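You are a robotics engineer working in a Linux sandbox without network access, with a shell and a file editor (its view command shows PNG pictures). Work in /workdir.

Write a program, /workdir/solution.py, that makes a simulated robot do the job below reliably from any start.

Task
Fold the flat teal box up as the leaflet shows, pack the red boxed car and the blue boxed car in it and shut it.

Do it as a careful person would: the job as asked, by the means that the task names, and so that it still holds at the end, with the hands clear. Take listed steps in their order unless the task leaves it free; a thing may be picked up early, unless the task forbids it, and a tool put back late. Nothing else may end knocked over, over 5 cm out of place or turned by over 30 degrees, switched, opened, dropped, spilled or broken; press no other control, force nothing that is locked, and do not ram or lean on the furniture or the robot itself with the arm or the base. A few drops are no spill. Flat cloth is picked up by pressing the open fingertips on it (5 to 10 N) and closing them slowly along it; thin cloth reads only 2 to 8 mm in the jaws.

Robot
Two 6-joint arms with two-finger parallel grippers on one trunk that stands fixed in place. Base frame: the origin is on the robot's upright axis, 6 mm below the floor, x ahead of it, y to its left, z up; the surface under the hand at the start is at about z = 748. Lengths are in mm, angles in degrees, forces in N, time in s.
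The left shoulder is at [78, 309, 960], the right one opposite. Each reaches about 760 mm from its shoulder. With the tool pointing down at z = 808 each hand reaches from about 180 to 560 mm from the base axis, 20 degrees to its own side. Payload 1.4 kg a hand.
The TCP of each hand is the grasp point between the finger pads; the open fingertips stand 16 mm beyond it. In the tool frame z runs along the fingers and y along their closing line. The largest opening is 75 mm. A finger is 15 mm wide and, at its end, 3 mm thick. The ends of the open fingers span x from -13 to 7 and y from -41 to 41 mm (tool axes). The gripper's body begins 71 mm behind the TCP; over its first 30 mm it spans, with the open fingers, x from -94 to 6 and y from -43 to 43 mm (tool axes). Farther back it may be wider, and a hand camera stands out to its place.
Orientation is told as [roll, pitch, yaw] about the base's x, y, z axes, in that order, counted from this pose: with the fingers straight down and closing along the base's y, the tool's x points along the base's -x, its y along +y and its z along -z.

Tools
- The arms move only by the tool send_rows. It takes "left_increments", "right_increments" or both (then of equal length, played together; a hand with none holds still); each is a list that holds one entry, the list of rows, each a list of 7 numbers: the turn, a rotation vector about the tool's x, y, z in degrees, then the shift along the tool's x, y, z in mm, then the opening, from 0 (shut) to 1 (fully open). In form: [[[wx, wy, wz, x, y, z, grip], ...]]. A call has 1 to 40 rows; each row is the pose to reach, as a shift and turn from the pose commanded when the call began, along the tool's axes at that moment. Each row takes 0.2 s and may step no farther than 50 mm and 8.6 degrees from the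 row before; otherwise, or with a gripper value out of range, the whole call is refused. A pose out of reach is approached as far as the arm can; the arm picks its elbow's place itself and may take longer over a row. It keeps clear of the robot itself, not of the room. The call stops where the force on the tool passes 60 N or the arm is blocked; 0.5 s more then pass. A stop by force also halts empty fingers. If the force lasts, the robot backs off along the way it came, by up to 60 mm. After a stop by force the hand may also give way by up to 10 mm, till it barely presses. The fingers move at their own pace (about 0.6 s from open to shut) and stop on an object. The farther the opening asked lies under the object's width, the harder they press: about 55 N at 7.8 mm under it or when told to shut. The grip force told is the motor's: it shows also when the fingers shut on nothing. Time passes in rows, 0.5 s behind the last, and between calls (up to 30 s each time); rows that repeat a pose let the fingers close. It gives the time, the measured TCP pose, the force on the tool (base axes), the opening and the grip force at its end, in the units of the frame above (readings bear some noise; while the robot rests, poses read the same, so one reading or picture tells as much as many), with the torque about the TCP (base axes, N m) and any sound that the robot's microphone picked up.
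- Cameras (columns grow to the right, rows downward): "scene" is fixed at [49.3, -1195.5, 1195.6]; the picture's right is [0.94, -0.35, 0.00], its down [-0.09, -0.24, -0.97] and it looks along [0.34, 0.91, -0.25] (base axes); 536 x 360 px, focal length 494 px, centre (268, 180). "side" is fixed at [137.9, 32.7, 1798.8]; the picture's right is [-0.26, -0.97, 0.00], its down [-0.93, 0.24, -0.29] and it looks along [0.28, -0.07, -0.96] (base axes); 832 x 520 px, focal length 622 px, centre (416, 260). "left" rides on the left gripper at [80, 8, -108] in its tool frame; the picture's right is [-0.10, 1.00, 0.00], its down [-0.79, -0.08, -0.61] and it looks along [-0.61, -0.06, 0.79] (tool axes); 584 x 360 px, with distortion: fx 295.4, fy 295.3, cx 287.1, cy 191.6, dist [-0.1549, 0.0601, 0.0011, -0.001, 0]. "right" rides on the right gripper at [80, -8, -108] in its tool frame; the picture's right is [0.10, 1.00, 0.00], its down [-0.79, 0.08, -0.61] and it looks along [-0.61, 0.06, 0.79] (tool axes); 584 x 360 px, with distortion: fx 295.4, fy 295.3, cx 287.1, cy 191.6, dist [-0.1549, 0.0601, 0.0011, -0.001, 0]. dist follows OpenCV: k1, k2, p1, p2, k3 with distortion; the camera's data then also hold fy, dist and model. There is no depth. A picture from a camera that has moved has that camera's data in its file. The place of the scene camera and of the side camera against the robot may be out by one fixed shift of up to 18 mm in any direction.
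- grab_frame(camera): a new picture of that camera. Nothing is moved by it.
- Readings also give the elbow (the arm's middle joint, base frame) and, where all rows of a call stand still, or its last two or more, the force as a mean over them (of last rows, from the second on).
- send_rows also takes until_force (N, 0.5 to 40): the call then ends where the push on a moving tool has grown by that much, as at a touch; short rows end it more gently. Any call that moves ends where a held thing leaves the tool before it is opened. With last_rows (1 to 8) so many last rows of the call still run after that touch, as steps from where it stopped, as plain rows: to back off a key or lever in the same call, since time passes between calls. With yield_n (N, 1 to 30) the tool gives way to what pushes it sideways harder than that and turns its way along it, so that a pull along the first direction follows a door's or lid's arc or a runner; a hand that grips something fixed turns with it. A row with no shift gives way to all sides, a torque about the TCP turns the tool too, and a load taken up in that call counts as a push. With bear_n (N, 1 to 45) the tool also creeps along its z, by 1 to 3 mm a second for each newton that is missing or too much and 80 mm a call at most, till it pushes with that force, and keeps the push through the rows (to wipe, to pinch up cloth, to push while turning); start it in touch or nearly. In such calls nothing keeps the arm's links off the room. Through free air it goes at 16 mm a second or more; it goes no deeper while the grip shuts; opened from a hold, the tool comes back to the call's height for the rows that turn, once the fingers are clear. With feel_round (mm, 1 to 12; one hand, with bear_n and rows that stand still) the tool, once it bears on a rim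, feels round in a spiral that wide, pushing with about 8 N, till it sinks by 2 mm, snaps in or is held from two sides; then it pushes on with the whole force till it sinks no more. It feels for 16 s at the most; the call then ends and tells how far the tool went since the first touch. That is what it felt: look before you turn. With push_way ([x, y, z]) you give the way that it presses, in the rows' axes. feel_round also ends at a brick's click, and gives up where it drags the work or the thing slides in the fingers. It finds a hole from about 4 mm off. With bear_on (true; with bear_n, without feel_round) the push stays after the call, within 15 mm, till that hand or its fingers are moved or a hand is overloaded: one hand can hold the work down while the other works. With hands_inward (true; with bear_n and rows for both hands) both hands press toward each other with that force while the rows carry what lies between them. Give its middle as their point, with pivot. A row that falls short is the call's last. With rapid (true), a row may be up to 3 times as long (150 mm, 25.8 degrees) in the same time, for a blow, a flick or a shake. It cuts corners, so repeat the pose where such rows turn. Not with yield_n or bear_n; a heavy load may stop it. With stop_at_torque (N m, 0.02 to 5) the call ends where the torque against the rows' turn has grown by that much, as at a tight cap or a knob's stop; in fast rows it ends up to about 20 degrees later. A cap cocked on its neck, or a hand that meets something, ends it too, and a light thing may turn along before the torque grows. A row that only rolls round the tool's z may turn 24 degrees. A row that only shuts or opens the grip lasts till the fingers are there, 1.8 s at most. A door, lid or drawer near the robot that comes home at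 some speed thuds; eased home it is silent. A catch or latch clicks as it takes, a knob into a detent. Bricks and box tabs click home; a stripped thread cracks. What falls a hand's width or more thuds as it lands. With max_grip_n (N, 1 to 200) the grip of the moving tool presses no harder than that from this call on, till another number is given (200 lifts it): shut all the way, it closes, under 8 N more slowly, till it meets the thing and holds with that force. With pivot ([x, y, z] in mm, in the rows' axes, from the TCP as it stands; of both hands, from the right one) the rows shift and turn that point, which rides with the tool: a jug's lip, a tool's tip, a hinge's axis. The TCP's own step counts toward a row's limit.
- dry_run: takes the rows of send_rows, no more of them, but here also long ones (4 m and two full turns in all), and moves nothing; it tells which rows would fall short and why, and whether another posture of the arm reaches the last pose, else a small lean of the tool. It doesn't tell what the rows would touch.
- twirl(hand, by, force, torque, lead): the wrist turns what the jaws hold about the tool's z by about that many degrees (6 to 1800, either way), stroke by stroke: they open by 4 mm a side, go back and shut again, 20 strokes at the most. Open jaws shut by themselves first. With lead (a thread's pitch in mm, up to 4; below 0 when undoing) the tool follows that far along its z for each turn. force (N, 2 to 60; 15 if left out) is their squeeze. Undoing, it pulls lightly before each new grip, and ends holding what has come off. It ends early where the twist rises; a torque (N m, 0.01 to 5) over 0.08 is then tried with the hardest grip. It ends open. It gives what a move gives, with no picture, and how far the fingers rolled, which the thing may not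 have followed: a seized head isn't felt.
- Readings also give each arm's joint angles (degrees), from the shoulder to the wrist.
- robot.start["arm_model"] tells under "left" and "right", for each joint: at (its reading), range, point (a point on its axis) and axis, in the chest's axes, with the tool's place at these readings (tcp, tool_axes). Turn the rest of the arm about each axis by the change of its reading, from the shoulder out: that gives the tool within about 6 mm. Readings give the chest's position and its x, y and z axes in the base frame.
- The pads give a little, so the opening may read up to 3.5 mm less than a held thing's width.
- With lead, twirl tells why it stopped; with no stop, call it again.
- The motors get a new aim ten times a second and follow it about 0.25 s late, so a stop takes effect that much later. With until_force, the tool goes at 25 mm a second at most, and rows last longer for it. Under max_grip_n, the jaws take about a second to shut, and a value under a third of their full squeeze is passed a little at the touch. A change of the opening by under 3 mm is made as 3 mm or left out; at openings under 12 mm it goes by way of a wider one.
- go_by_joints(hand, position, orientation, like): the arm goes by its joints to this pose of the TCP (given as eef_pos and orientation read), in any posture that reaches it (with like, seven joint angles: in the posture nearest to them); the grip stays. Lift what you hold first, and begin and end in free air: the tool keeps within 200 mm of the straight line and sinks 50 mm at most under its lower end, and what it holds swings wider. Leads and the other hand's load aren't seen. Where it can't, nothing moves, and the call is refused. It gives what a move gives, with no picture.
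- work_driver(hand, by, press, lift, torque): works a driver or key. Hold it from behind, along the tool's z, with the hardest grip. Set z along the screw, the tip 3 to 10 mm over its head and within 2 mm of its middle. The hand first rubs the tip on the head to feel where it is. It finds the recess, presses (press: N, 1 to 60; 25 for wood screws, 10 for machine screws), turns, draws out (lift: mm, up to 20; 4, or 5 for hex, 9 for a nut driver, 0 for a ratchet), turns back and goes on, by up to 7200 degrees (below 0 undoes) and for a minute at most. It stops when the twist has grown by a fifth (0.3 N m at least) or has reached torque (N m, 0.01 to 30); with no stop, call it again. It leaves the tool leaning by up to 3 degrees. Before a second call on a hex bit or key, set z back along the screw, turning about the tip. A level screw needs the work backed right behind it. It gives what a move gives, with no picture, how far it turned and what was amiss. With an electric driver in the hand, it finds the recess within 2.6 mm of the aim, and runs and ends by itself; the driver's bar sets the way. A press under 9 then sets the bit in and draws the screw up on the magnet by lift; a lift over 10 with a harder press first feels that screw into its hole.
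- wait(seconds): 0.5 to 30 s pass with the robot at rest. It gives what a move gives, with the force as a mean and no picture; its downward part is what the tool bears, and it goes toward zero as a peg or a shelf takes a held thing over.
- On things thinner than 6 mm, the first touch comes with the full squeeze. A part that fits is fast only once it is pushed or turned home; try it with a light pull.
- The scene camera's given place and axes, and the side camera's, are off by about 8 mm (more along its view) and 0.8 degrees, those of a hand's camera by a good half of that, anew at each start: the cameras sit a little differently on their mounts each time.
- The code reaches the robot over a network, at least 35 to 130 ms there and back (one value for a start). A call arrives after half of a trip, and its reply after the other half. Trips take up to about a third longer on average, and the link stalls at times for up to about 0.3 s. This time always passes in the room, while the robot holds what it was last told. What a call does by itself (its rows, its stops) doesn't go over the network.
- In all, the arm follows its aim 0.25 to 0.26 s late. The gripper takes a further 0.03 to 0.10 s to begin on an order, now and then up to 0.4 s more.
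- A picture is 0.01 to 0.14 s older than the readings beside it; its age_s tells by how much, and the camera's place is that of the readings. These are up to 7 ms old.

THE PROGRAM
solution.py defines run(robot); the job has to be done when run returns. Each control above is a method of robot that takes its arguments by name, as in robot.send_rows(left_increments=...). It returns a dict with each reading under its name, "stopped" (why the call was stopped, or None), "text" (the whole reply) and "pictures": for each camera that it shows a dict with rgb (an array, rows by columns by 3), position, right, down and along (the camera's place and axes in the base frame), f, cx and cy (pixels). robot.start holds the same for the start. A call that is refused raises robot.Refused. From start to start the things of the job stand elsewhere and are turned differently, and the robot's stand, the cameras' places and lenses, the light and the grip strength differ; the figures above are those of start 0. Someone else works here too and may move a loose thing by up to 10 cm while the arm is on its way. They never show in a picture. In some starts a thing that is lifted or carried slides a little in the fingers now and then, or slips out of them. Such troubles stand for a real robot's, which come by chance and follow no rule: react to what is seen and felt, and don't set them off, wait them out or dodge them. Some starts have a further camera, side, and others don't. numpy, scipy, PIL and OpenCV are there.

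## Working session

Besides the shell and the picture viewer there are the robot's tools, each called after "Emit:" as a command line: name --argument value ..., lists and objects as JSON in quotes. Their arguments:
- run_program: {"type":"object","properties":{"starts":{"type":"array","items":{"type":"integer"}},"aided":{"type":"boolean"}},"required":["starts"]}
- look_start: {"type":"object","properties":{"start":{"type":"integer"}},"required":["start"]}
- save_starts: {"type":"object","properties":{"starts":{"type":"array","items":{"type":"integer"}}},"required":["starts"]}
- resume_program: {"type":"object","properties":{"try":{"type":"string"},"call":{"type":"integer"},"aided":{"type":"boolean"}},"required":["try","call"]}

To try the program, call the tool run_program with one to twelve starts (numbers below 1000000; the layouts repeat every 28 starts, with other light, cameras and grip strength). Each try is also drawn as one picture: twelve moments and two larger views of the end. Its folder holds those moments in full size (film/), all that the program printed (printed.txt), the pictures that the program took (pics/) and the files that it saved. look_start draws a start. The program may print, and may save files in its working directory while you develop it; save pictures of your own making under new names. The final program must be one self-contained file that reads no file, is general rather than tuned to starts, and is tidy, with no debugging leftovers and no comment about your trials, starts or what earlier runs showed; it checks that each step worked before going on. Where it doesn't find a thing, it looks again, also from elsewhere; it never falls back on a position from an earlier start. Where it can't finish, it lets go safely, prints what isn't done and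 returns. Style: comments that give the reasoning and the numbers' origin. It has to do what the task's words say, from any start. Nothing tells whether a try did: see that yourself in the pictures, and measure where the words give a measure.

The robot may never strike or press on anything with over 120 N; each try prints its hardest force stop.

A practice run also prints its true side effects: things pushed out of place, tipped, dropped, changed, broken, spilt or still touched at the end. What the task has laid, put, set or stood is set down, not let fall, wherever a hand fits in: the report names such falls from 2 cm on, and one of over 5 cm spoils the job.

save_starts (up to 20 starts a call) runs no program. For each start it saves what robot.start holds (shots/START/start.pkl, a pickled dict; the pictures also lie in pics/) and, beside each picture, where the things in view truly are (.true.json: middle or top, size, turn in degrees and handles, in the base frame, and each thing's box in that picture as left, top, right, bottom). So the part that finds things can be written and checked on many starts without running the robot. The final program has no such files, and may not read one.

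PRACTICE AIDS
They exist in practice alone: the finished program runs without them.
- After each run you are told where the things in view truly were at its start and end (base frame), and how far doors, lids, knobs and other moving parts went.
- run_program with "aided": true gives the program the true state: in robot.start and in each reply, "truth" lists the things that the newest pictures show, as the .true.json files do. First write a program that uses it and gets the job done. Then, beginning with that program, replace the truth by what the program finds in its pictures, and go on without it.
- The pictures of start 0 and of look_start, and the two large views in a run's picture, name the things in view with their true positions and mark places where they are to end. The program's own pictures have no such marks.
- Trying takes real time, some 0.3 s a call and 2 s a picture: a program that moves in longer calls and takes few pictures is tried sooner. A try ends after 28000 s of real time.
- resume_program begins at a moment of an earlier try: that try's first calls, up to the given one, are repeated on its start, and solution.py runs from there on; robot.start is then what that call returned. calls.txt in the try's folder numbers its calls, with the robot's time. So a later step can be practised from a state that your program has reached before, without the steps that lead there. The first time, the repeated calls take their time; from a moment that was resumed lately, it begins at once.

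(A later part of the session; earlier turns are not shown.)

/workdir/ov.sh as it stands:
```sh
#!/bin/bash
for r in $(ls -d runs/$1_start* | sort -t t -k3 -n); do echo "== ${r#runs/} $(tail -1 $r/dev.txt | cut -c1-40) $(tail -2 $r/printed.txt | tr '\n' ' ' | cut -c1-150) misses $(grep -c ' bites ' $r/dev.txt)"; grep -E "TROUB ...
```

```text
truly, at the start (base frame, mm): flat teal box middle [437.0, 51.0, 733.0], turned -69.0 degrees; boxed car middle [372.0, 260.0, 747.0], turned 45.0 degrees; flat teal box inside top [438.0, 51.0, 735.0], turned -69.0 degrees; boxed car middle [398.0, -154.0, 747.0], turned -94.0 degrees; flat teal box right front ear middle [384.0, -74.0, 733.0], turned to -0.0 degrees (shut 90.0, open 0.0); flat teal box inner wall middle [306.0, 1.0, 733.0], turned to 0.0 degrees (shut 90.0, open 0.0); flat teal box wall top middle [328.0, 10.0, 733.0], turned to -0.0 degrees (shut 90.0, open 0.0); flat teal box front wall middle [352.0, 19.0, 733.0], turned to -0.0 degrees (shut 90.0, open 0.0); flat teal box left front ear middle [315.0, 110.0, 733.0], turned to -0.0 degrees (shut 90.0, open 0.0); flat teal box right side middle [471.0, -41.0, 733.0], turned to 0.0 degrees (shut 90.0, open 0.0); flat teal box left side middle [402.0, 142.0, 733.0], turned to 0.0 degrees (shut 90.0, open 0.0); flat teal box left back ear middle [486.0, 174.0, 733.0], turned to 0.0 degrees (shut 90.0, open 0.0); crank pulley middle [360.0, -327.0, 741.0], turned -91.0 degrees; flat teal box right back ear middle [556.0, -9.0, 733.0], turned to 0.0 degrees (shut 90.0, open 0.0); flat teal box back wall middle [522.0, 83.0, 733.0], turned to -0.0 degrees (shut 90.0, open 0.0); intake manifold middle [470.0, -329.0, 743.0], turned -91.0 degrees
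truly, at the end (base frame, mm): flat teal box middle [342.0, 35.0, 733.0], turned -154.0 degrees; boxed car middle [369.0, 44.0, 750.0], turned -64.0 degrees; flat teal box inside top [343.0, 33.0, 735.0], turned -154.0 degrees; boxed car middle [318.0, 15.0, 750.0], turned -65.0 degrees; crank pulley middle [360.0, -327.0, 741.0], turned -91.0 degrees; flat teal box wall top middle [313.0, 94.0, 777.0], turned to 80.7 degrees (shut 90.0, open 0.0); flat teal box left front ear middle [358.0, 116.0, 755.0], turned to 89.5 degrees (shut 90.0, open 0.0); carburetor middle [353.0, -407.0, 745.0], turned -91.0 degrees; flat teal box front wall middle [312.0, 97.0, 755.0], turned to 89.4 degrees (shut 90.0, open 0.0); flat teal box inner wall middle [315.0, 91.0, 756.0], turned to 98.3 degrees (shut 90.0, open 0.0); intake manifold middle [470.0, -329.0, 743.0], turned -91.0 degrees; battery cover middle [325.0, 434.0, 744.0], turned -91.0 degrees; flat teal box lid flap middle [317.0, 87.0, 754.0], turned to 84.3 degrees (shut 90.0, open 0.0); flat teal box right front ear middle [269.0, 73.0, 755.0], turned to 89.5 degrees (shut 90.0, open 0.0); finned valve cover middle [463.0, -409.0, 741.0], turned -91.0 degrees; square mast middle [465.0, 471.0, 814.0], turned -91.0 degrees
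truly, parts that move: flat teal box right front ear turns from 90 (shut) to 0 (open) degrees: -0 at the start, -4.4 to 146.9 on the way, 89.5 at the end; flat teal box inner wall turns from 90 (shut) to 0 (open) degrees: 0 at the start, 0 to 118.5 on the way, 98.3 at the end; flat teal box wall top turns from 90 (shut) to 0 (open) degrees: -0 at the start, -0 to 85.2 on the way, 80.7 at the end; flat teal box front wall turns from 90 (shut) to 0 (open) degrees: -0 at the start, -0 to 90.7 on the way, 89.4 at the end; flat teal box left front ear turns from 90 (shut) to 0 (open) degrees: -0 at the start, -75.2 to 139.6 on the way, 89.5 at the end; flat teal box right side turns from 90 (shut) to 0 (open) degrees: 0 at the start, 0 to 136.7 on the way, 89.7 at the end; flat teal box left side turns from 90 (shut) to 0 (open) degrees: 0 at the start, 0 to 159.9 on the way, 89.7 at the end; flat teal box left back ear turns from 90 (shut) to 0 (open) degrees: 0 at the start, -75.1 to 172 on the way, 90.1 at the end

start 319: the program ran to its end; ended at 1037 s after 596 calls; force stops 0; side effects: none; picture: runs/111_start319/film.png
truly, at the start (base frame, mm): flat teal box middle [431.0, 50.0, 746.0], turned -77.0 degrees; boxed car middle [522.0, 270.0, 759.0], turned 51.0 degrees; flat teal box inside top [433.0, 51.0, 748.0], turned -77.0 degrees; boxed car middle [559.0, -209.0, 760.0], turned 80.0 degrees; square mast middle [425.0, 480.0, 824.0], turned -85.0 degrees; block battery middle [282.0, 507.0, 755.0], turned -85.0 degrees; knurled top nut middle [266.0, 581.0, 756.0], turned -175.0 degrees; battery cover middle [289.0, 428.0, 757.0], turned -85.0 degrees; carburetor middle [409.0, -405.0, 758.0], turned -85.0 degrees; white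 lamp pod middle [254.0, 670.0, 757.0], turned -85.0 degrees; start tree base middle [405.0, 649.0, 764.0], turned -85.0 degrees; crank pulley middle [406.0, -325.0, 753.0], turned -85.0 degrees; finned valve cover middle [518.0, -395.0, 754.0], turned -85.0 degrees; start tree leaflet middle [603.0, 666.0, 878.0], turned -85.0 degrees; intake manifold middle [516.0, -315.0, 757.0], turned -85.0 degrees; flat teal box right front ear middle [362.0, -66.0, 746.0], turned to -0.0 degrees (shut 90.0, open 0.0)
truly, at the end (base frame, mm): flat teal box middle [334.0, 33.0, 746.0], turned -157.0 degrees; boxed car middle [365.0, 40.0, 762.0], turned -66.0 degrees; flat teal box inside top [335.0, 31.0, 748.0], turned -157.0 degrees; boxed car middle [310.0, 16.0, 762.0], turned 113.0 degrees; crank pulley middle [406.0, -325.0, 753.0], turned -85.0 degrees; flat teal box wall top middle [308.0, 93.0, 790.0], turned to 82.9 degrees (shut 90.0, open 0.0); flat teal box left front ear middle [353.0, 113.0, 768.0], turned to 89.5 degrees (shut 90.0, open 0.0); flat teal box front wall middle [307.0, 96.0, 768.0], turned to 89.4 degrees (shut 90.0, open 0.0); battery cover middle [289.0, 428.0, 757.0], turned -85.0 degrees; flat teal box inner wall middle [309.0, 90.0, 769.0], turned to 96.0 degrees (shut 90.0, open 0.0); carburetor middle [409.0, -405.0, 758.0], turned -85.0 degrees; flat teal box lid flap middle [311.0, 86.0, 766.0], turned to 83.9 degrees (shut 90.0, open 0.0); flat teal box right front ear middle [263.0, 73.0, 768.0], turned to 89.5 degrees (shut 90.0, open 0.0); square mast middle [425.0, 480.0, 824.0], turned -85.0 degrees; flat teal box right back ear middle [313.0, -49.0, 768.0], turned to 89.5 degrees (shut 90.0, open 0.0); intake manifold middle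 [516.0, -315.0, 757.0], turned -85.0 degrees
truly, parts that move: flat teal box right front ear turns from 90 (shut) to 0 (open) degrees: -0 at the start, -3 to 148.6 on the way, 89.5 at the end; flat teal box left front ear turns from 90 (shut) to 0 (open) degrees: -0 at the start, -46.1 to 147 on the way, 89.5 at the end; flat teal box left side turns from 90 (shut) to 0 (open) degrees: 0 at the start, 0 to 152 on the way, 89.7 at the end; flat teal box left back ear turns from 90 (shut) to 0 (open) degrees: 0 at the start, -46 to 172 on the way, 89.4 at the end; flat teal box front wall turns from 90 (shut) to 0 (open) degrees: -0 at the start, -0 to 90.7 on the way, 89.4 at the end; flat teal box wall top turns from 90 (shut) to 0 (open) degrees: -0 at the start, -0 to 85.3 on the way, 82.9 at the end; flat teal box inner wall turns from 90 (shut) to 0 (open) degrees: 0 at the start, 0 to 119.1 on the way, 96 at the end; flat teal box back wall turns from 90 (shut) to 0 (open) degrees: -0 at the start, -1.4 to 90.6 on the way, 87.3 at the end

start 322: the program ran to its end; ended at 875 s after 498 calls; force stops 0; side effects: none; picture: runs/111_start322/film.png
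truly, at the start (base frame, mm): flat teal box middle [494.0, -13.0, 741.0], turned -166.0 degrees; boxed car middle [502.0, 323.0, 755.0], turned -118.0 degrees; flat teal box inside top [495.0, -14.0, 743.0], turned -166.0 degrees; boxed car middle [311.0, -27.0, 754.0], turned 141.0 degrees; flat teal box right side middle [399.0, -37.0, 741.0], turned to 0.0 degrees (shut 90.0, open 0.0); flat teal box right back ear middle [422.0, -124.0, 741.0], turned to 0.0 degrees (shut 90.0, open 0.0); flat teal box right front ear middle [377.0, 53.0, 741.0], turned to -0.0 degrees (shut 90.0, open 0.0); battery cover middle [330.0, 441.0, 752.0], turned -96.0 degrees; flat teal box right lid wing middle [453.0, -208.0, 741.0], turned to 0.0 degrees (shut 90.0, open 0.0); block battery middle [338.0, 521.0, 750.0], turned -96.0 degrees; flat teal box back wall middle [517.0, -101.0, 741.0], turned to -0.0 degrees (shut 90.0, open 0.0); knurled top nut middle [336.0, 596.0, 751.0], turned 174.0 degrees; crank pulley middle [302.0, -320.0, 749.0], turned -96.0 degrees; square mast middle [473.0, 466.0, 824.0], turned -96.0 degrees; flat teal box front wall middle [472.0, 75.0, 741.0], turned to -0.0 degrees (shut 90.0, open 0.0); flat teal box lid middle [538.0, -183.0, 741.0], turned to 0.0 degrees (shut 90.0, open 0.0)
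truly, at the end (base frame, mm): flat teal box middle [346.0, 38.0, 741.0], turned -154.0 degrees; boxed car middle [376.0, 49.0, 757.0], turned 116.0 degrees; flat teal box inside top [347.0, 37.0, 743.0], turned -154.0 degrees; boxed car middle [321.0, 22.0, 757.0], turned -63.0 degrees; crank pulley middle [302.0, -320.0, 749.0], turned -96.0 degrees; intake manifold middle [412.0, -331.0, 751.0], turned -96.0 degrees; flat teal box wall top middle [318.0, 98.0, 785.0], turned to 82.2 degrees (shut 90.0, open 0.0); flat teal box left front ear middle [363.0, 119.0, 763.0], turned to 89.5 degrees (shut 90.0, open 0.0); carburetor middle [289.0, -399.0, 753.0], turned -96.0 degrees; flat teal box front wall middle [316.0, 101.0, 763.0], turned to 89.4 degrees (shut 90.0, open 0.0); flat teal box inner wall middle [319.0, 94.0, 764.0], turned to 96.7 degrees (shut 90.0, open 0.0); flat teal box lid flap middle [321.0, 90.0, 763.0], turned to 85.1 degrees (shut 90.0, open 0.0); finned valve cover middle [398.0, -410.0, 749.0], turned -96.0 degrees; battery cover middle [330.0, 441.0, 752.0], turned -96.0 degrees; flat teal box right front ear middle [273.0, 76.0, 763.0], turned to 89.5 degrees (shut 90.0, open 0.0); square mast middle [473.0, 466.0, 824.0], turned -96.0 degrees
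truly, parts that move: flat teal box right side turns from 90 (shut) to 0 (open) degrees: 0 at the start, 0 to 135.1 on the way, 89.4 at the end; flat teal box right back ear turns from 90 (shut) to 0 (open) degrees: 0 at the start, -1.9 to 172 on the way, 89.5 at the end; flat teal box right front ear turns from 90 (shut) to 0 (open) degrees: -0 at the start, -1.7 to 149 on the way, 89.5 at the end; flat teal box right lid wing turns from 90 (shut) to 0 (open) degrees: 0 at the start, 0 to 172 on the way, 90.2 at the end; flat teal box back wall turns from 90 (shut) to 0 (open) degrees: -0 at the start, -2 to 90.6 on the way, 87.2 at the end; flat teal box front wall turns from 90 (shut) to 0 (open) degrees: -0 at the start, -0 to 90.7 on the way, 89.4 at the end; flat teal box lid turns from 90 (shut) to 0 (open) degrees: 0 at the start, -0.1 to 94.5 on the way, 94.5 at the end; flat teal box inner wall turns from 90 (shut) to 0 (open) degrees: 0 at the start, 0 to 121.8 on the way, 96.7 at the end

start 323: the program ran to its end; ended at 826 s after 456 calls; force stops 0; side effects: none; picture: runs/111_start323/film.png
truly, at the start (base frame, mm): flat teal box middle [441.0, 126.0, 743.0], turned -82.0 degrees; boxed car middle [302.0, 301.0, 755.0], turned -27.0 degrees; flat teal box inside top [442.0, 126.0, 744.0], turned -82.0 degrees; boxed car middle [479.0, -93.0, 755.0], turned 3.0 degrees; flat teal box left front ear middle [335.0, 210.0, 743.0], turned to -0.0 degrees (shut 90.0, open 0.0); carburetor middle [378.0, -335.0, 754.0], turned -85.0 degrees; flat teal box left side middle [427.0, 223.0, 743.0], turned to 0.0 degrees (shut 90.0, open 0.0); flat teal box front wall middle [351.0, 113.0, 743.0], turned to -0.0 degrees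 (shut 90.0, open 0.0); flat teal box wall top middle [326.0, 110.0, 743.0], turned to -0.0 degrees (shut 90.0, open 0.0); crank pulley middle [377.0, -255.0, 750.0], turned -85.0 degrees; flat teal box inner wall middle [302.0, 107.0, 743.0], turned to 0.0 degrees (shut 90.0, open 0.0); flat teal box left back ear middle [516.0, 235.0, 743.0], turned to 0.0 degrees (shut 90.0, open 0.0); finned valve cover middle [488.0, -326.0, 751.0], turned -85.0 degrees; flat teal box back wall middle [531.0, 138.0, 743.0], turned to -0.0 degrees (shut 90.0, open 0.0); battery cover middle [266.0, 499.0, 754.0], turned -85.0 degrees; intake manifold middle [486.0, -246.0, 753.0], turned -85.0 degrees
truly, at the end (base frame, mm): flat teal box middle [345.0, 28.0, 743.0], turned -157.0 degrees; boxed car middle [374.0, 36.0, 758.0], turned -67.0 degrees; flat teal box inside top [346.0, 27.0, 744.0], turned -157.0 degrees; boxed car middle [318.0, 12.0, 758.0], turned 113.0 degrees; crank pulley middle [377.0, -255.0, 750.0], turned -85.0 degrees; carburetor middle [378.0, -335.0, 754.0], turned -85.0 degrees; flat teal box wall top middle [319.0, 89.0, 786.0], turned to 82.6 degrees (shut 90.0, open 0.0); flat teal box left front ear middle [365.0, 108.0, 765.0], turned to 89.5 degrees (shut 90.0, open 0.0); flat teal box front wall middle [318.0, 92.0, 765.0], turned to 89.4 degrees (shut 90.0, open 0.0); flat teal box inner wall middle [320.0, 86.0, 766.0], turned to 96.3 degrees (shut 90.0, open 0.0); intake manifold middle [480.0, -250.0, 753.0], turned -86.0 degrees; flat teal box lid flap middle [322.0, 81.0, 762.0], turned to 83.9 degrees (shut 90.0, open 0.0); finned valve cover middle [488.0, -326.0, 751.0], turned -85.0 degrees; flat teal box right front ear middle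 [274.0, 70.0, 765.0], turned to 89.5 degrees (shut 90.0, open 0.0); flat teal box right back ear middle [323.0, -53.0, 764.0], turned to 89.6 degrees (shut 90.0, open 0.0); flat teal box left side middle [415.0, 58.0, 765.0], turned to 89.7 degrees (shut 90.0, open 0.0)
truly, parts that move: flat teal box left front ear turns from 90 (shut) to 0 (open) degrees: -0 at the start, -43.2 to 150 on the way, 89.5 at the end; flat teal box left side turns from 90 (shut) to 0 (open) degrees: 0 at the start, 0 to 151.2 on the way, 89.7 at the end; flat teal box front wall turns from 90 (shut) to 0 (open) degrees: -0 at the start, -0 to 90.7 on the way, 89.4 at the end; flat teal box wall top turns from 90 (shut) to 0 (open) degrees: -0 at the start, -0 to 85.2 on the way, 82.6 at the end; flat teal box inner wall turns from 90 (shut) to 0 (open) degrees: 0 at the start, 0 to 119 on the way, 96.3 at the end; flat teal box left back ear turns from 90 (shut) to 0 (open) degrees: 0 at the start, -43.2 to 172 on the way, 89.6 at the end; flat teal box back wall turns from 90 (shut) to 0 (open) degrees: -0 at the start, -2 to 90.6 on the way, 87.3 at the end; flat teal box right front ear turns from 90 (shut) to 0 (open) degrees: -0 at the start, -0 to 145.6 on the way, 89.5 at the end

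start 327: the program ran to its end; ended at 894 s after 504 calls; force stops 0; side effects: none; picture: runs/111_start327/film.png
truly, at the start (base frame, mm): flat teal box middle [308.0, 77.0, 742.0], turned -86.0 degrees; boxed car middle [415.0, 380.0, 756.0], turned 46.0 degrees; flat teal box inside top [310.0, 77.0, 744.0], turned -86.0 degrees; boxed car middle [313.0, -111.0, 756.0], turned 173.0 degrees; flat teal box right side middle [315.0, -21.0, 742.0], turned to 0.0 degrees (shut 90.0, open 0.0); flat teal box right front ear middle [223.0, -27.0, 742.0], turned to -0.0 degrees (shut 90.0, open 0.0); flat teal box left back ear middle [392.0, 181.0, 742.0], turned to 0.0 degrees (shut 90.0, open 0.0); flat teal box left side middle [302.0, 175.0, 742.0], turned to 0.0 degrees (shut 90.0, open 0.0); flat teal box front wall middle [218.0, 71.0, 742.0], turned to -0.0 degrees (shut 90.0, open 0.0); flat teal box right back ear middle [405.0, -14.0, 742.0], turned to 0.0 degrees (shut 90.0, open 0.0); flat teal box wall top middle [193.0, 69.0, 742.0], turned to -0.0 degrees (shut 90.0, open 0.0); flat teal box inner wall middle [169.0, 68.0, 742.0], turned to -0.0 degrees (shut 90.0, open 0.0); flat teal box left lid wing middle [481.0, 177.0, 742.0], turned to 0.0 degrees (shut 90.0, open 0.0); flat teal box left front ear middle [209.0, 169.0, 742.0], turned to -0.0 degrees (shut 90.0, open 0.0); flat teal box back wall middle [399.0, 84.0, 742.0], turned to -0.0 degrees (shut 90.0, open 0.0); square mast middle [347.0, 528.0, 823.0], turned -85.0 degrees
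truly, at the end (base frame, mm): flat teal box middle [337.0, 37.0, 742.0], turned -156.0 degrees; boxed car middle [366.0, 43.0, 759.0], turned -66.0 degrees; flat teal box inside top [337.0, 35.0, 744.0], turned -156.0 degrees; boxed car middle [312.0, 21.0, 759.0], turned -66.0 degrees; crank pulley middle [333.0, -277.0, 749.0], turned -85.0 degrees; carburetor middle [335.0, -357.0, 753.0], turned -85.0 degrees; flat teal box wall top middle [310.0, 97.0, 786.0], turned to 80.9 degrees (shut 90.0, open 0.0); intake manifold middle [442.0, -267.0, 753.0], turned -85.0 degrees; flat teal box left front ear middle [355.0, 117.0, 764.0], turned to 89.5 degrees (shut 90.0, open 0.0); flat teal box front wall middle [308.0, 100.0, 764.0], turned to 89.4 degrees (shut 90.0, open 0.0); flat teal box inner wall middle [311.0, 93.0, 765.0], turned to 98.0 degrees (shut 90.0, open 0.0); finned valve cover middle [445.0, -347.0, 750.0], turned -85.0 degrees; flat teal box lid flap middle [313.0, 89.0, 762.0], turned to 83.9 degrees (shut 90.0, open 0.0); flat teal box right front ear middle [265.0, 76.0, 764.0], turned to 89.5 degrees (shut 90.0, open 0.0); flat teal box left side middle [407.0, 68.0, 764.0], turned to 89.7 degrees (shut 90.0, open 0.0); flat teal box left lid wing middle [404.0, 61.0, 766.0], turned to 90.3 degrees (shut 90.0, open 0.0)
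truly, parts that move: flat teal box right side turns from 90 (shut) to 0 (open) degrees: 0 at the start, 0 to 134.3 on the way, 89.7 at the end; flat teal box right front ear turns from 90 (shut) to 0 (open) degrees: -0 at the start, -0.4 to 146.2 on the way, 89.5 at the end; flat teal box left back ear turns from 90 (shut) to 0 (open) degrees: 0 at the start, -41.3 to 172 on the way, 89.5 at the end; flat teal box left side turns from 90 (shut) to 0 (open) degrees: 0 at the start, 0 to 150.4 on the way, 89.7 at the end; flat teal box front wall turns from 90 (shut) to 0 (open) degrees: -0 at the start, -0 to 90.7 on the way, 89.4 at the end; flat teal box right back ear turns from 90 (shut) to 0 (open) degrees: 0 at the start, -0.9 to 172 on the way, 89.5 at the end; flat teal box wall top turns from 90 (shut) to 0 (open) degrees: -0 at the start, -0 to 85.4 on the way, 80.9 at the end; flat teal box inner wall turns from 90 (shut) to 0 (open) degrees: -0 at the start, -0 to 118.4 on the way, 98 at the end

start 333: the program ran to its end; ended at 955 s after 515 calls; force stops 0; side effects: none; picture: runs/111_start333/film.png
truly, at the start (base frame, mm): flat teal box middle [298.0, 83.0, 738.0], turned -102.0 degrees; boxed car middle [300.0, 368.0, 750.0], turned -48.0 degrees; flat teal box inside top [300.0, 82.0, 740.0], turned -102.0 degrees; boxed car middle [362.0, -146.0, 750.0], turned 77.0 degrees; carburetor middle [282.0, -362.0, 750.0], turned -86.0 degrees; finned valve cover middle [392.0, -355.0, 746.0], turned -86.0 degrees; crank pulley middle [281.0, -282.0, 745.0], turned -86.0 degrees; intake manifold middle [391.0, -274.0, 749.0], turned -86.0 degrees; flat teal box left front ear middle [227.0, 197.0, 738.0], turned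 to -0.0 degrees (shut 90.0, open 0.0); flat teal box left side middle [318.0, 179.0, 738.0], turned to 0.0 degrees (shut 90.0, open 0.0); flat teal box left back ear middle [406.0, 160.0, 738.0], turned to 0.0 degrees (shut 90.0, open 0.0); square mast middle [317.0, 522.0, 818.0], turned -86.0 degrees; flat teal box front wall middle [209.0, 101.0, 738.0], turned to -0.0 degrees (shut 90.0, open 0.0); model engine leaflet middle [579.0, -472.0, 869.0], turned -86.0 degrees; flat teal box wall top middle [185.0, 106.0, 738.0], turned to -0.0 degrees (shut 90.0, open 0.0); flat teal box inner wall middle [161.0, 111.0, 738.0], turned to 0.0 degrees (shut 90.0, open 0.0)
truly, at the end (base frame, mm): flat teal box middle [336.0, 34.0, 738.0], turned -156.0 degrees; boxed car middle [367.0, 39.0, 753.0], turned -67.0 degrees; flat teal box inside top [337.0, 32.0, 740.0], turned -156.0 degrees; boxed car middle [308.0, 17.0, 753.0], turned 113.0 degrees; crank pulley middle [281.0, -282.0, 745.0], turned -86.0 degrees; carburetor middle [282.0, -362.0, 750.0], turned -86.0 degrees; intake manifold middle [391.0, -274.0, 749.0], turned -86.0 degrees; flat teal box wall top middle [310.0, 94.0, 782.0], turned to 81.3 degrees (shut 90.0, open 0.0); finned valve cover middle [392.0, -355.0, 746.0], turned -86.0 degrees; flat teal box left front ear middle [355.0, 114.0, 760.0], turned to 89.5 degrees (shut 90.0, open 0.0); flat teal box front wall middle [308.0, 97.0, 760.0], turned to 89.4 degrees (shut 90.0, open 0.0); flat teal box lid flap middle [313.0, 87.0, 766.0], turned to 87.1 degrees (shut 90.0, open 0.0); flat teal box inner wall middle [311.0, 91.0, 761.0], turned to 97.7 degrees (shut 90.0, open 0.0); flat teal box right front ear middle [264.0, 74.0, 760.0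], turned to 89.5 degrees (shut 90.0, open 0.0); flat teal box left lid wing middle [404.0, 59.0, 766.0], turned to 90.2 degrees (shut 90.0, open 0.0); flat teal box left side middle [407.0, 65.0, 760.0], turned to 89.0 degrees (shut 90.0, open 0.0)
truly, parts that move: flat teal box left front ear turns from 90 (shut) to 0 (open) degrees: -0 at the start, -32.2 to 154.7 on the way, 89.5 at the end; flat teal box left side turns from 90 (shut) to 0 (open) degrees: 0 at the start, 0 to 148.4 on the way, 89 at the end; flat teal box left back ear turns from 90 (shut) to 0 (open) degrees: 0 at the start, -32.2 to 172 on the way, 89.3 at the end; flat teal box front wall turns from 90 (shut) to 0 (open) degrees: -0 at the start, -0 to 90.7 on the way, 89.4 at the end; flat teal box wall top turns from 90 (shut) to 0 (open) degrees: -0 at the start, -0 to 95.2 on the way, 81.3 at the end; flat teal box inner wall turns from 90 (shut) to 0 (open) degrees: 0 at the start, 0 to 119.5 on the way, 97.7 at the end; flat teal box back wall turns from 90 (shut) to 0 (open) degrees: -0 at the start, -1 to 90.6 on the way, 87 at the end; flat teal box left lid wing turns from 90 (shut) to 0 (open) degrees: 0 at the start, 0 to 172 on the way, 90.2 at the end
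```

```bash
cd /workdir && ./ov.sh 111 170 8 2>&1 | head -120
```

```text
== 111_start310 489 912s DONE  misses 0
53 stopped in row 5 (right hand): the held thing left the tool lay_out:1859 put_aside:1341 set_car_down:1313  
== 111_start313 453 858s DONE  misses 0
== 111_start314 301 467s let go   FAILED 3  misses 0
164 the left wall is out of reach fold_sides:1879 raise_side_wall:1460  
235 377s NOTE ["right hand out of reach, approached as far as the arm can: row 1 (row 1: the arm would meet the robot's body; short by 4.0 mm and 0.0 degrees)"]
235 right hand out of reach, approached as far as the arm can: row 1 (row 1: the arm would meet the robot's body; short by 4.0 mm and 0.0 degrees) fold_first_ear:1884 fol
249 398s NOTE ["right hand out of reach, approached as far as the arm can: row 10 (row 10: the arm would meet the robot's body; short by 7.0 mm and 2.0 degrees)"]
249 right hand out of reach, approached as far as the arm can: row 10 (row 10: the arm would meet the robot's body; short by 7.0 mm and 2.0 degrees) fold_first_ear:1884 f
263 417s NOTE ["right hand out of reach, approached as far as the arm can: row 10 (row 10: the arm would meet the robot's body; short by 7.0 mm and 2.0 degrees)"]
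263 right hand out of reach, approached as far as the arm can: row 10 (row 10: the arm would meet the robot's body; short by 7.0 mm and 2.0 degrees) fold_first_ear:1884 f
277 436s NOTE ["right hand out of reach, approached as far as the arm can: row 10 (row 10: the arm would meet the robot's body; short by 5.0 mm and 2.0 degrees)"]
== 111_start315 462 868s DONE  misses 0
93 stopped in row 7 (left hand): the held thing left the tool lay_out:1866 raise_side_wall:1465 crease:1447 straddle:1505 <393 -37 733 -36 0> LS27
== 111_start316 677 1199s DONE  misses 2
617 the lid has sprung open shut:1837 check_shut:1846 <316 50 739 -67 0> FL50 LID49
== 111_start317 536 938s DONE  misses 0
319 stopped in row 9 (right hand): the held thing left the tool fold_wings:1910 <genexpr>:1910 crease:1447 straddle:1505 <339 59 741 -69 1> LW33
359 stopped in row 1 (right hand): the held thing left the tool fold_wings:1910 <genexpr>:1910 crease:1447 straddle:1515 <339 59 740 -69 0> FL38
== 111_start318 491 895s DONE  misses 0
317 stopped in row 9 (right hand): the held thing left the tool fold_wings:1910 <genexpr>:1910 crease:1447 straddle:1505 <328 61 735 -66 1> LW29
== 111_start319 596 1037s DONE  misses 1
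57 the right hand cannot reach [ 545. -206.  779.] lay_out:1859 put_aside:1340 carry_car:1306 joints_for:220  
== 111_start322 498 875s DONE  misses 0
== 111_start323 456 826s DONE  misses 0
== 111_start327 504 894s DONE  misses 0
316 stopped in row 9 (right hand): the held thing left the tool fold_wings:1910 <genexpr>:1910 crease:1447 straddle:1505 <330 60 744 -66 1> FL1 LW32
== 111_start333 515 955s DONE  misses 1
298 581s NOTE ['stopped in row 13 (right hand): the arm was blocked one']
298 stopped in row 13 (right hand): the arm was blocked fold_wings:1910 <genexpr>:1910 crease:1447 straddle:1503 <383 50 739 -78 0> FL1 RW16
```

```bash
cd /workdir && cat src/i_fold.py
```

```text
# ------------------------------------------------------------------ folding

# Strokes that fold an ear.  At each angle of the ear: the camera's heading, the
# lean and its heading, and the fingertips' place along and up the ear.
EAR_STROKES = {
    'right front ear': ((0, 270, 20, 270, 36, 23), (145, 270, 20, 270, 36, 23)),
    'left front ear': ((0, 265, 18, 135, 45, 15), (45, 262, 22, 135, 45, 15),
                       (110, 226, 8, 135, 45, 22), (140, 213, 8, 135, 45, 22)),
    'right back ear': ((0, 175, 22, -25, 38, 20), (168, 200, 22, 15, 38, 20)),
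    'left back ear': ((0, 200, 22, -5, 38, 20), (168, 185, 22, -25, 38, 20)),
}
# N that pin the card while a panel is still flat, and once it is up.  Fingers
# grip card with about a third of their push, and lifting a flat panel takes 5 N.
PRESS = 46, 29
# Ways to bite a flat panel's edge: the shove toward the crease and the grip, as parts of
# the press.  Slippery fingers need a hard shove, a slippery table a light one.
BITES = (0.13, 0.45), (0.28, 0.58), (0.02, 0.58), (0.2, 0.5), (0.07, 0.44)
STROKES = 20                                # on slippery card the bite holds only now and then
ROLL = ('front wall', 'wall top', 'inner wall')
ROLL_LINE = 25                              # v of the hand that rolls the front
# Angles of the wall's top, of the inner wall and of the hand, as the front is pushed over and then drawn down.
BENDS = (7, 5, 28), (19, 11, 36), (32, 13, 36), (45, 15, 36), (60, 16, 30), (74, 17, 22)
DRAWS = (50, 15, 48), (62, 16, 38), (74, 17, 27), (82, 25, 15), (82, 42, 8), (82, 61, -4)


def rolling_tool(pitch):
    """Jaws across the front wall, the wrist leaning by `pitch` away from the tray."""
    return turn(V * -pitch) @ tool(270, np.interp(pitch, (20, 36), (15, 8)), 90)


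def on_inner_wall(angles, reach=32):
    return Shape(dict(zip(ROLL, angles))).spot('inner wall', reach, ROLL_LINE, -1.2)


class Folder(Mover):
    bites = BITES
    curled = False                          # whether the front's top crease has been bent

    def hold_down(self, arm, u, v):
        """Press the floor to the table with shut fingers."""
        R, spot = tool(180, 22, 90 * arm.sign), vec(u, v, CARD)
        self.hover(arm, spot + Z * 72, R, 0)
        arm.go(arm.at(spot + Z * 7, R), step=15)
        arm.go(arm.at(spot, R), arm.at(spot, R, force=-Z * 18), step=5)

    def lift_off(self, arm):
        eased = arm.aim._replace(wrench=np.zeros(6))
        arm.go(eased, eased._replace(p=eased.p + Z * 80), step=20)

    def stance(self, name, leans=(0, 10, 20)):
        """The most upright way for a hand to straddle a side wall's crease, if any.
        It may lean toward its camera only: the other way the fingertips don't bite."""
        panel, arms = PANELS[name], self.arms if name == 'right wall' else self.arms[::-1]
        for lean, along, camera, arm in product(leans, (0, -20, 20, -40, 40), (180, 0), arms):
            arm.frame, R = self.frame, tool(camera, lean, camera)
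            spot = panel.out * (panel.hinge - 25) + U * along + Z * CARD
            if arm.can_reach(arm.at(spot + panel.out * 25 + Z * 68, R), elbow=46, *(
                    arm.at(spot, turn(panel.axis * tilt) @ R, gap, -panel.out, -Z * force)
                    for tilt, gap, force in ((-4, 65, 0), (0, 65, PRESS[0]), (12, 65, PRESS[0]), (38, 26, PRESS[1])))):
                return arm, name, along, R

    def crease(self, arm, name, along, R, peak, enough, tilt=38):
        """One stroke that folds up a panel beside one that lies on the table.
        Returns True instead if the panel already stands high enough."""
        panel = PANELS[name]
        hinge = panel.out * panel.hinge + abs(panel.axis) * along + Z * CARD
        tried, before = name in self.unsure, self.frame.to_base(hinge)
        self.hover(arm, hinge + Z * 68, R)
        if self.angles[name] > enough:
            return True
        if tried and self.angles[name] < 5:
            self.change_bite(norm(self.frame.to_base(hinge) - before) > 7)
        self.straddle(arm, name, hinge, R, peak, np.interp(self.angles[name], (25, 45), (tilt, 26)))
        return False

    def change_bite(self, slid):
        """Go on to the next way to bite.  If the box slid, leave out shoves as hard as the last."""
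        last, *others = self.bites
        self.bites = [bite for bite in others + [last] if not slid or bite[0] < max(last[0], 0.1)]
        DEV.say('bites', self.bites)  #dev

    def raise_side_wall(self, name):
        busy = None
        for _ in range(STROKES):
            stance = self.stance(name)
            expect(stance, f'the {name} is out of reach')
            DEV.say('stance', stance[0].name, stance[1:3], stance[3][:, 0], stance[3][:, 2])  #dev
            if stance[0] is not busy:
                busy = stance[0]
                self.park(self.other(busy))
            if self.crease(*stance, 135, 58):
                return self.park(busy)
        raise Trouble(f'the {name} does not stay up')

    def straddle(self, arm, name, hinge, R, peak, tilt):
        """One finger stands on the card inside the crease; the other bites the
        panel's edge and lifts it as the hand tilts.  Once the panel is steep
        enough, shutting the jaws bends it over."""
        panel, start = PANELS[name], self.angles[name]
        inside = min(panel.length + 7, 70 - panel.length * cos(start))
        level = -2.7                        # at this tilt the outer finger is down on the table
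        hard, light = np.interp(start, (6, 24), PRESS), PRESS[1]
        inward, grip = self.bites[0] if start < 15 else BITES[0]

        def rise(a):
            """The panel's angle to the line between the fingertips."""
            return np.degrees(np.arcsin(min(0.97, sin(start) + inside / panel.length * sin(a - level))))

        def span(a):
            return inside * cos(a) + panel.length * cos(rise(a)) + CARD / 2 * sin(rise(a))

        def pose(a, gap, force=0, bite=0, shove=0, height=0):
            return arm.at(hinge - panel.out * inside + Z * height, turn(panel.axis * a) @ R, gap,
                          -panel.out, -(Z + panel.out * shove) * force, max(gap - bite, 0))

        def lifting(a):
            # A tilted wrist gives way so far that the full press would count as blocked.
            return pose(a, span(a) - 1, np.interp(a, (9, 30), (hard, light)), 11,
                        np.interp(rise(a), (25, 45), (inward, 0)))

        wide, near = min(OPEN, span(level) + 12), span(level)
        arm.go(pose(level - 1, wide, height=13), step=15, rest=1)
        arm.trim()
        # A shove lets the table's friction take over part of the bite from the inner finger.
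        arm.go(pose(level - 1, wide), pose(level - 1, wide, 4), pose(level, wide, hard, 0, inward / 2),
               pose(level, near, hard, 13, inward / 2), step=6, rest=4, grip=grip * hard)
        DEV.note('shut', arm, -panel.out)  #dev
        self.worked(name, tilt + rise(tilt))
        arm.go(pose(level, near, hard, 13, inward), *map(lifting, sweep(level, 20, 3.3)))
        DEV.note('broken', arm, -panel.out)  #dev
        arm.go(*map(lifting, sweep(20, tilt, 3.3)), rest=1, grip=0.46 * light)
        DEV.note(f'top {rise(tilt) + tilt:.0f} {span(tilt):.0f}', arm, -panel.out)  #dev
        if rise(tilt) > 60:
            # The outer finger pushes on the panel's edge at first, later with its tip on the face.
            gap = min(inside * cos(tilt) + panel.length * cos(peak - tilt) + CARD / 2 if peak < tilt + 90 else OPEN,
                      (inside * sin(peak) + CARD / 2) / sin(peak - tilt))
            self.worked(name, peak)
            arm.go(*(pose(tilt, g, light, 4) for g in sweep(arm.width, gap, 4)), rest=2, grip=18)
            DEV.note(f'over {gap:.0f}', arm, -panel.out)  #dev
        wide = np.clip(arm.width + 18, 58, OPEN)
        arm.go(*(pose(tilt, arm.width + t * (wide - arm.width), light * (1 - t)) for t in sweep(0, 1, 0.13)),
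               pose(tilt - 12, wide, height=22), pose(tilt - 20, wide, height=50), step=15)
        DEV.note('open', arm, -panel.out)  #dev

    def overbend_left_wall(self):
        """No hand is free for the left wall while the front is rolled, so it
        has to stand upright by itself: press it nearly flat."""
        arm, peak = self.left, 160

        def push(angle, share=1, down=0):
            point, normal = Shape({'left wall': angle}).spot('left wall', 34, 0, -1.5)
            # Past 133 degrees the ears scrape on their neighbours.
            force = normal * np.interp(angle, (65, 133, 140, 150, 160), (0, 4.5, 9, 15, 16)) * share - Z * down
            return point, tool(180, np.interp(angle, (30, 120, 170), (45, 28, 15)), 90), 0, None, force

        for _ in range(3):
            first = min(45, self.angles['left wall'] - 20)
            point, R = push(first)[:2]
            self.hover(arm, point + Z * 65, R, 0)
            if self.angles['left wall'] > 80:
                return
            self.hold_down(self.right, 0, -25)
            arm.go(*(arm.at(*push(angle)) for angle in np.r_[first, sweep(first, peak, 5.1)]), step=12, rest=1)
            for down in range(2, 13, 2):
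                DEV.note('peak', arm)  #dev
                if arm.tip()[2] < 17.5:
                    break
                arm.go(arm.at(*push(peak, 1, down)), rest=1)
            self.worked('left wall', peak)
            for name in ('left front ear', 'left back ear'):
                self.angles[name] = -35
                self.loose[name] = self.unsure[name] = (-60, 5)
            point, R = push(60)[:2]
            arm.go(*(arm.at(*push(angle, 0.5)) for angle in range(peak, 59, -8)), arm.at(point + Z * 65, R), step=12)
            self.lift_off(self.right)
            DEV.note('free')  #dev
        raise Trouble('the left wall does not stay upright')

    def fold_ear(self, arm, name, enough, helper=None):
        """Push an ear round with the side of the shut fingers."""
        side, stroke = name.split()[0], np.array(EAR_STROKES[name])
        wall, sign, peak = side + ' wall', 1 if side == 'left' else -1, stroke[-1, 0]

        def push(angle, share=1, clear=0):
            camera, lean, toward, reach, height = (np.interp(angle, stroke[:, 0], row) for row in stroke.T[1:])
            R = tool(camera, lean, toward)
            point, normal = Shape({wall: self.angles[wall], name: angle}).touch(
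                name, reach, sign * (PANELS[wall].hinge + height), R)
            return point - normal * clear, R, 0, None, normal * share * (0.7 + max(angle, 0) / 140)

        for _ in range(4):
            point, R = push(min(self.angles[name], 70), 0, 9)[:2]
            self.hover(arm, point + Z * 55, R, 0)
            if self.angles[name] > enough:
                return
            if helper:
                self.hold_down(helper, 25, 15)
            first = self.angles[name]
            point, R = push(first, 0, 9)[:2]
            arm.go(arm.at(point + Z * 45, R), arm.at(point, R), step=12)
            self.worked(name, peak)
            arm.go(*(arm.at(*push(angle)) for angle in sweep(first, peak, 8)), rest=2)
            DEV.note(f'ear {push(peak)[0]}', arm)  #dev
            free = self.angles[name] - 18
            point, R = push(free)[:2]
            arm.go(*(arm.at(*push(angle, 0)) for angle in sweep(peak, free, 10)), arm.at(point + Z * 55, R), step=15)
            if helper:
                self.lift_off(helper)
                self.park(helper)
            DEV.note('free')  #dev
            peak = min(peak + 6, 174)
        raise Trouble(f'the {name} does not stay folded')

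    def raise_front_wall(self):
        """Tip the tray, get a finger under the front and lift it.  The right
        hand keeps its wall leaning out until the front wall has the ears."""
        left, right = self.arms
        self.hover(left, vec(-178, ROLL_LINE, 65), rolling_tool(25), 0)
        right.go(right.at(*wall_hold(80)), right.at(*tipped(wall_hold(80), 69, 15)), step=6, swing=3, rest=1)
        DEV.note('tipped', right)  #dev
        left.go(*(left.at((u, ROLL_LINE, z), rolling_tool(pitch))
                  for u, z, pitch in ((-170, 35, 30), (-162, 17, 36), (-139, 16, 36))), step=10, rest=1)
        DEV.note('under', left)  #dev
        right.go(right.at(*wall_hold(80), force=-Z * 2), step=4, swing=2, rest=1)
        DEV.note('down', right)  #dev
        self.worked('front wall', 85)
        poses, top, inner = [], self.angles['wall top'], self.angles['inner wall']
        for angle, pitch in ((25, 36), (45, 34), (70, 28)):
            point, normal = on_inner_wall((angle, top + 3, inner + 2), 25)
            poses.append(left.at(point, rolling_tool(pitch), force=normal * 2))
        left.go(*poses, step=6, rest=1)
        right.go(right.at(*wall_hold(94), force=-Z * 5), swing=3, rest=1)
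        DEV.note('upright', left)  #dev
        self.angles.update({'right wall': 92, 'wall top': top + 6, 'inner wall': inner + 6,
                            'left front ear': 84, 'right front ear': 88})
        # The right wrist yields to its wall's spring, which shifts the box by this much.
        left.frame = Frame(left.frame.to_base((5, 3, 0)), left.frame.yaw - 2)
        self.frame = self.on_table(*left.frame.origin[:2], left.frame.yaw)

    def gather_front_wall(self):
        """Push up a front that was curled before and has sunk back."""
        left, right = self.arms
        self.hover(left, vec(-165, ROLL_LINE, 90), rolling_tool(25), 50)
        left.go(*(left.at((u, ROLL_LINE, 26), rolling_tool(pitch), 50, -U, U * push)
                  for u, pitch, push in ((-170, 30, 0), (-130, 42, 0), (-88, 48, 1))), step=7, rest=1)
        right.go(right.at(*wall_hold(94), force=-Z * 5), swing=3, rest=1)
        DEV.note('gathered', left, -U)  #dev

    def bend_wall_top(self):
        """Push the upright front over, along an arc about its top crease.
        Returns the force that this takes."""
        left, right = self.arms
        holds, force = [(right, right.aim)], 2.5
        for top, inner, pitch in BENDS:
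            point = on_inner_wall((90, top, inner))[0]
            way = on_inner_wall((90, top - 8, inner))[1]    # the card trails, and the finger must not slide down it
            force = left.shove(point, way, rolling_tool(pitch), force, 10, 46, U, holds)
            expect(force > 1 and norm((left.tip(U) - point)[::2]) < 13, 'the front wall does not bend over')
            self.worked('wall top', top)
            self.curled = top > 50
        return force

    def roll_inner_wall(self):
        """Bend the top over, then take both walls between the fingers and
        draw the inner one down."""
        arm = self.left
        if self.curled:
            self.gather_front_wall()
            force, draws = 2, DRAWS
        else:
            self.raise_front_wall()
            force, draws = self.bend_wall_top(), DRAWS[3:]
        self.worked('inner wall', 122)
        # With the rear finger held against the front wall, the other cannot slide off.
        for top, inner, pitch in draws:
            point, normal = on_inner_wall((90, top, inner))
            gap = (point[0] + 70.5) / cos(pitch) - 1
            arm.go(arm.at(point, rolling_tool(pitch), gap, U, normal * force + U * 3 - Z * 2 * (top > 80)),
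                   step=5, rest=1)
            DEV.note(f'{top} {inner} {point} {arm.tip(-U)}', arm, U)  #dev
        # The tabs are longer than the wall is high and wedge against the floor.
        # Rocking the hand back while it squeezes lifts the inner wall over that.
        for _ in range(4):
            arm.go(arm.at((gap / 2 - 71, ROLL_LINE, 21), rolling_tool(-10), gap, force=-Z * 4), swing=3, rest=1)
            DEV.note('forward', arm, U)  #dev
            arm.go(*(arm.at((-65, ROLL_LINE, 21), rolling_tool(pitch), force=U * 2 - Z * 4) for pitch in (-10, 4, 0)),
                   step=4, swing=2, rest=2)
            DEV.note('pinched', arm, U)  #dev
            gap = arm.width + 5
            if arm.width < 10:
                break
        expect(6 < arm.width < 11, 'the inner wall does not lie against the front wall')

    def lock_tabs(self):
        """With the tabs over their slots, a press on the wall's top drives them
        in.  The sloping backs of the fingers lie across it, so they can't miss."""
        left, right = self.arms
        self.unpinch(right, wall_hold(92))
        right.frame = self.frame
        R, spot, way = tool(180, 35, -16), vec(-77, -55, 43), U * 0.1 - Z
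        right.go(right.at(spot + (20, -10, 30), R), right.at(spot + Z * 16, R), rest=2)
        right.go(right.at(spot, R), right.at(spot, R, force=way * 6), step=6, rest=1)
        DEV.note('on', right)  #dev
        right.go(right.at(spot, R, force=way * 22), rest=1)
        DEV.note('pressed', right)  #dev
        # The pinch holds the inner wall up.  Pinched anew, it drags the tabs into the slots.
        for opening in (12.5, 0, 12.5, 0):
            left.jaws(opening, rest=2)
            DEV.note('anew', left)  #dev
        left.go(left.at((-65, ROLL_LINE, 21), rolling_tool(0)))
        left.jaws(24, rest=1)
        DEV.note('let go', right)  #dev
        right.go(right.at(spot + Z * 2, R), right.at(spot + Z * 16, R), right.at(spot + (25, -10, 45), R))
        DEV.note('locked', right)  #dev
        left.go(left.at(FRONT_HOLD[0] - FRONT_HOLD[1][:, 2] * 65, FRONT_HOLD[1], 24), step=20)
        self.park(left)
        for v in (-10, 25, -35):
            R, spot = tool(180, 44), vec(-77, v, 43)
            right.go(right.at(spot + Z * 35, R), right.at(spot + Z * 14, R), rest=1)
            right.go(right.at(spot, R), right.at(spot, R, force=-Z * 28), step=6, rest=2)
            DEV.note('home', right)  #dev
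            right.go(right.at(spot, R), right.at(spot + Z * 16, R), right.at(spot + (25, 0, 45), R))
            if self.link.clicks > 1:
                break
        DEV.note('off', right)  #dev
        right.go(right.at((130, -130, 130), tool(240, 10, 0), OPEN))
        expect(self.link.clicks > 1, 'the tabs did not click home')
        for name in ROLL + SIDE_WALLS + ('left front ear', 'right front ear'):
            self.angles[name] = 90
            self.loose.pop(name, None)
            self.unsure.pop(name, None)
```

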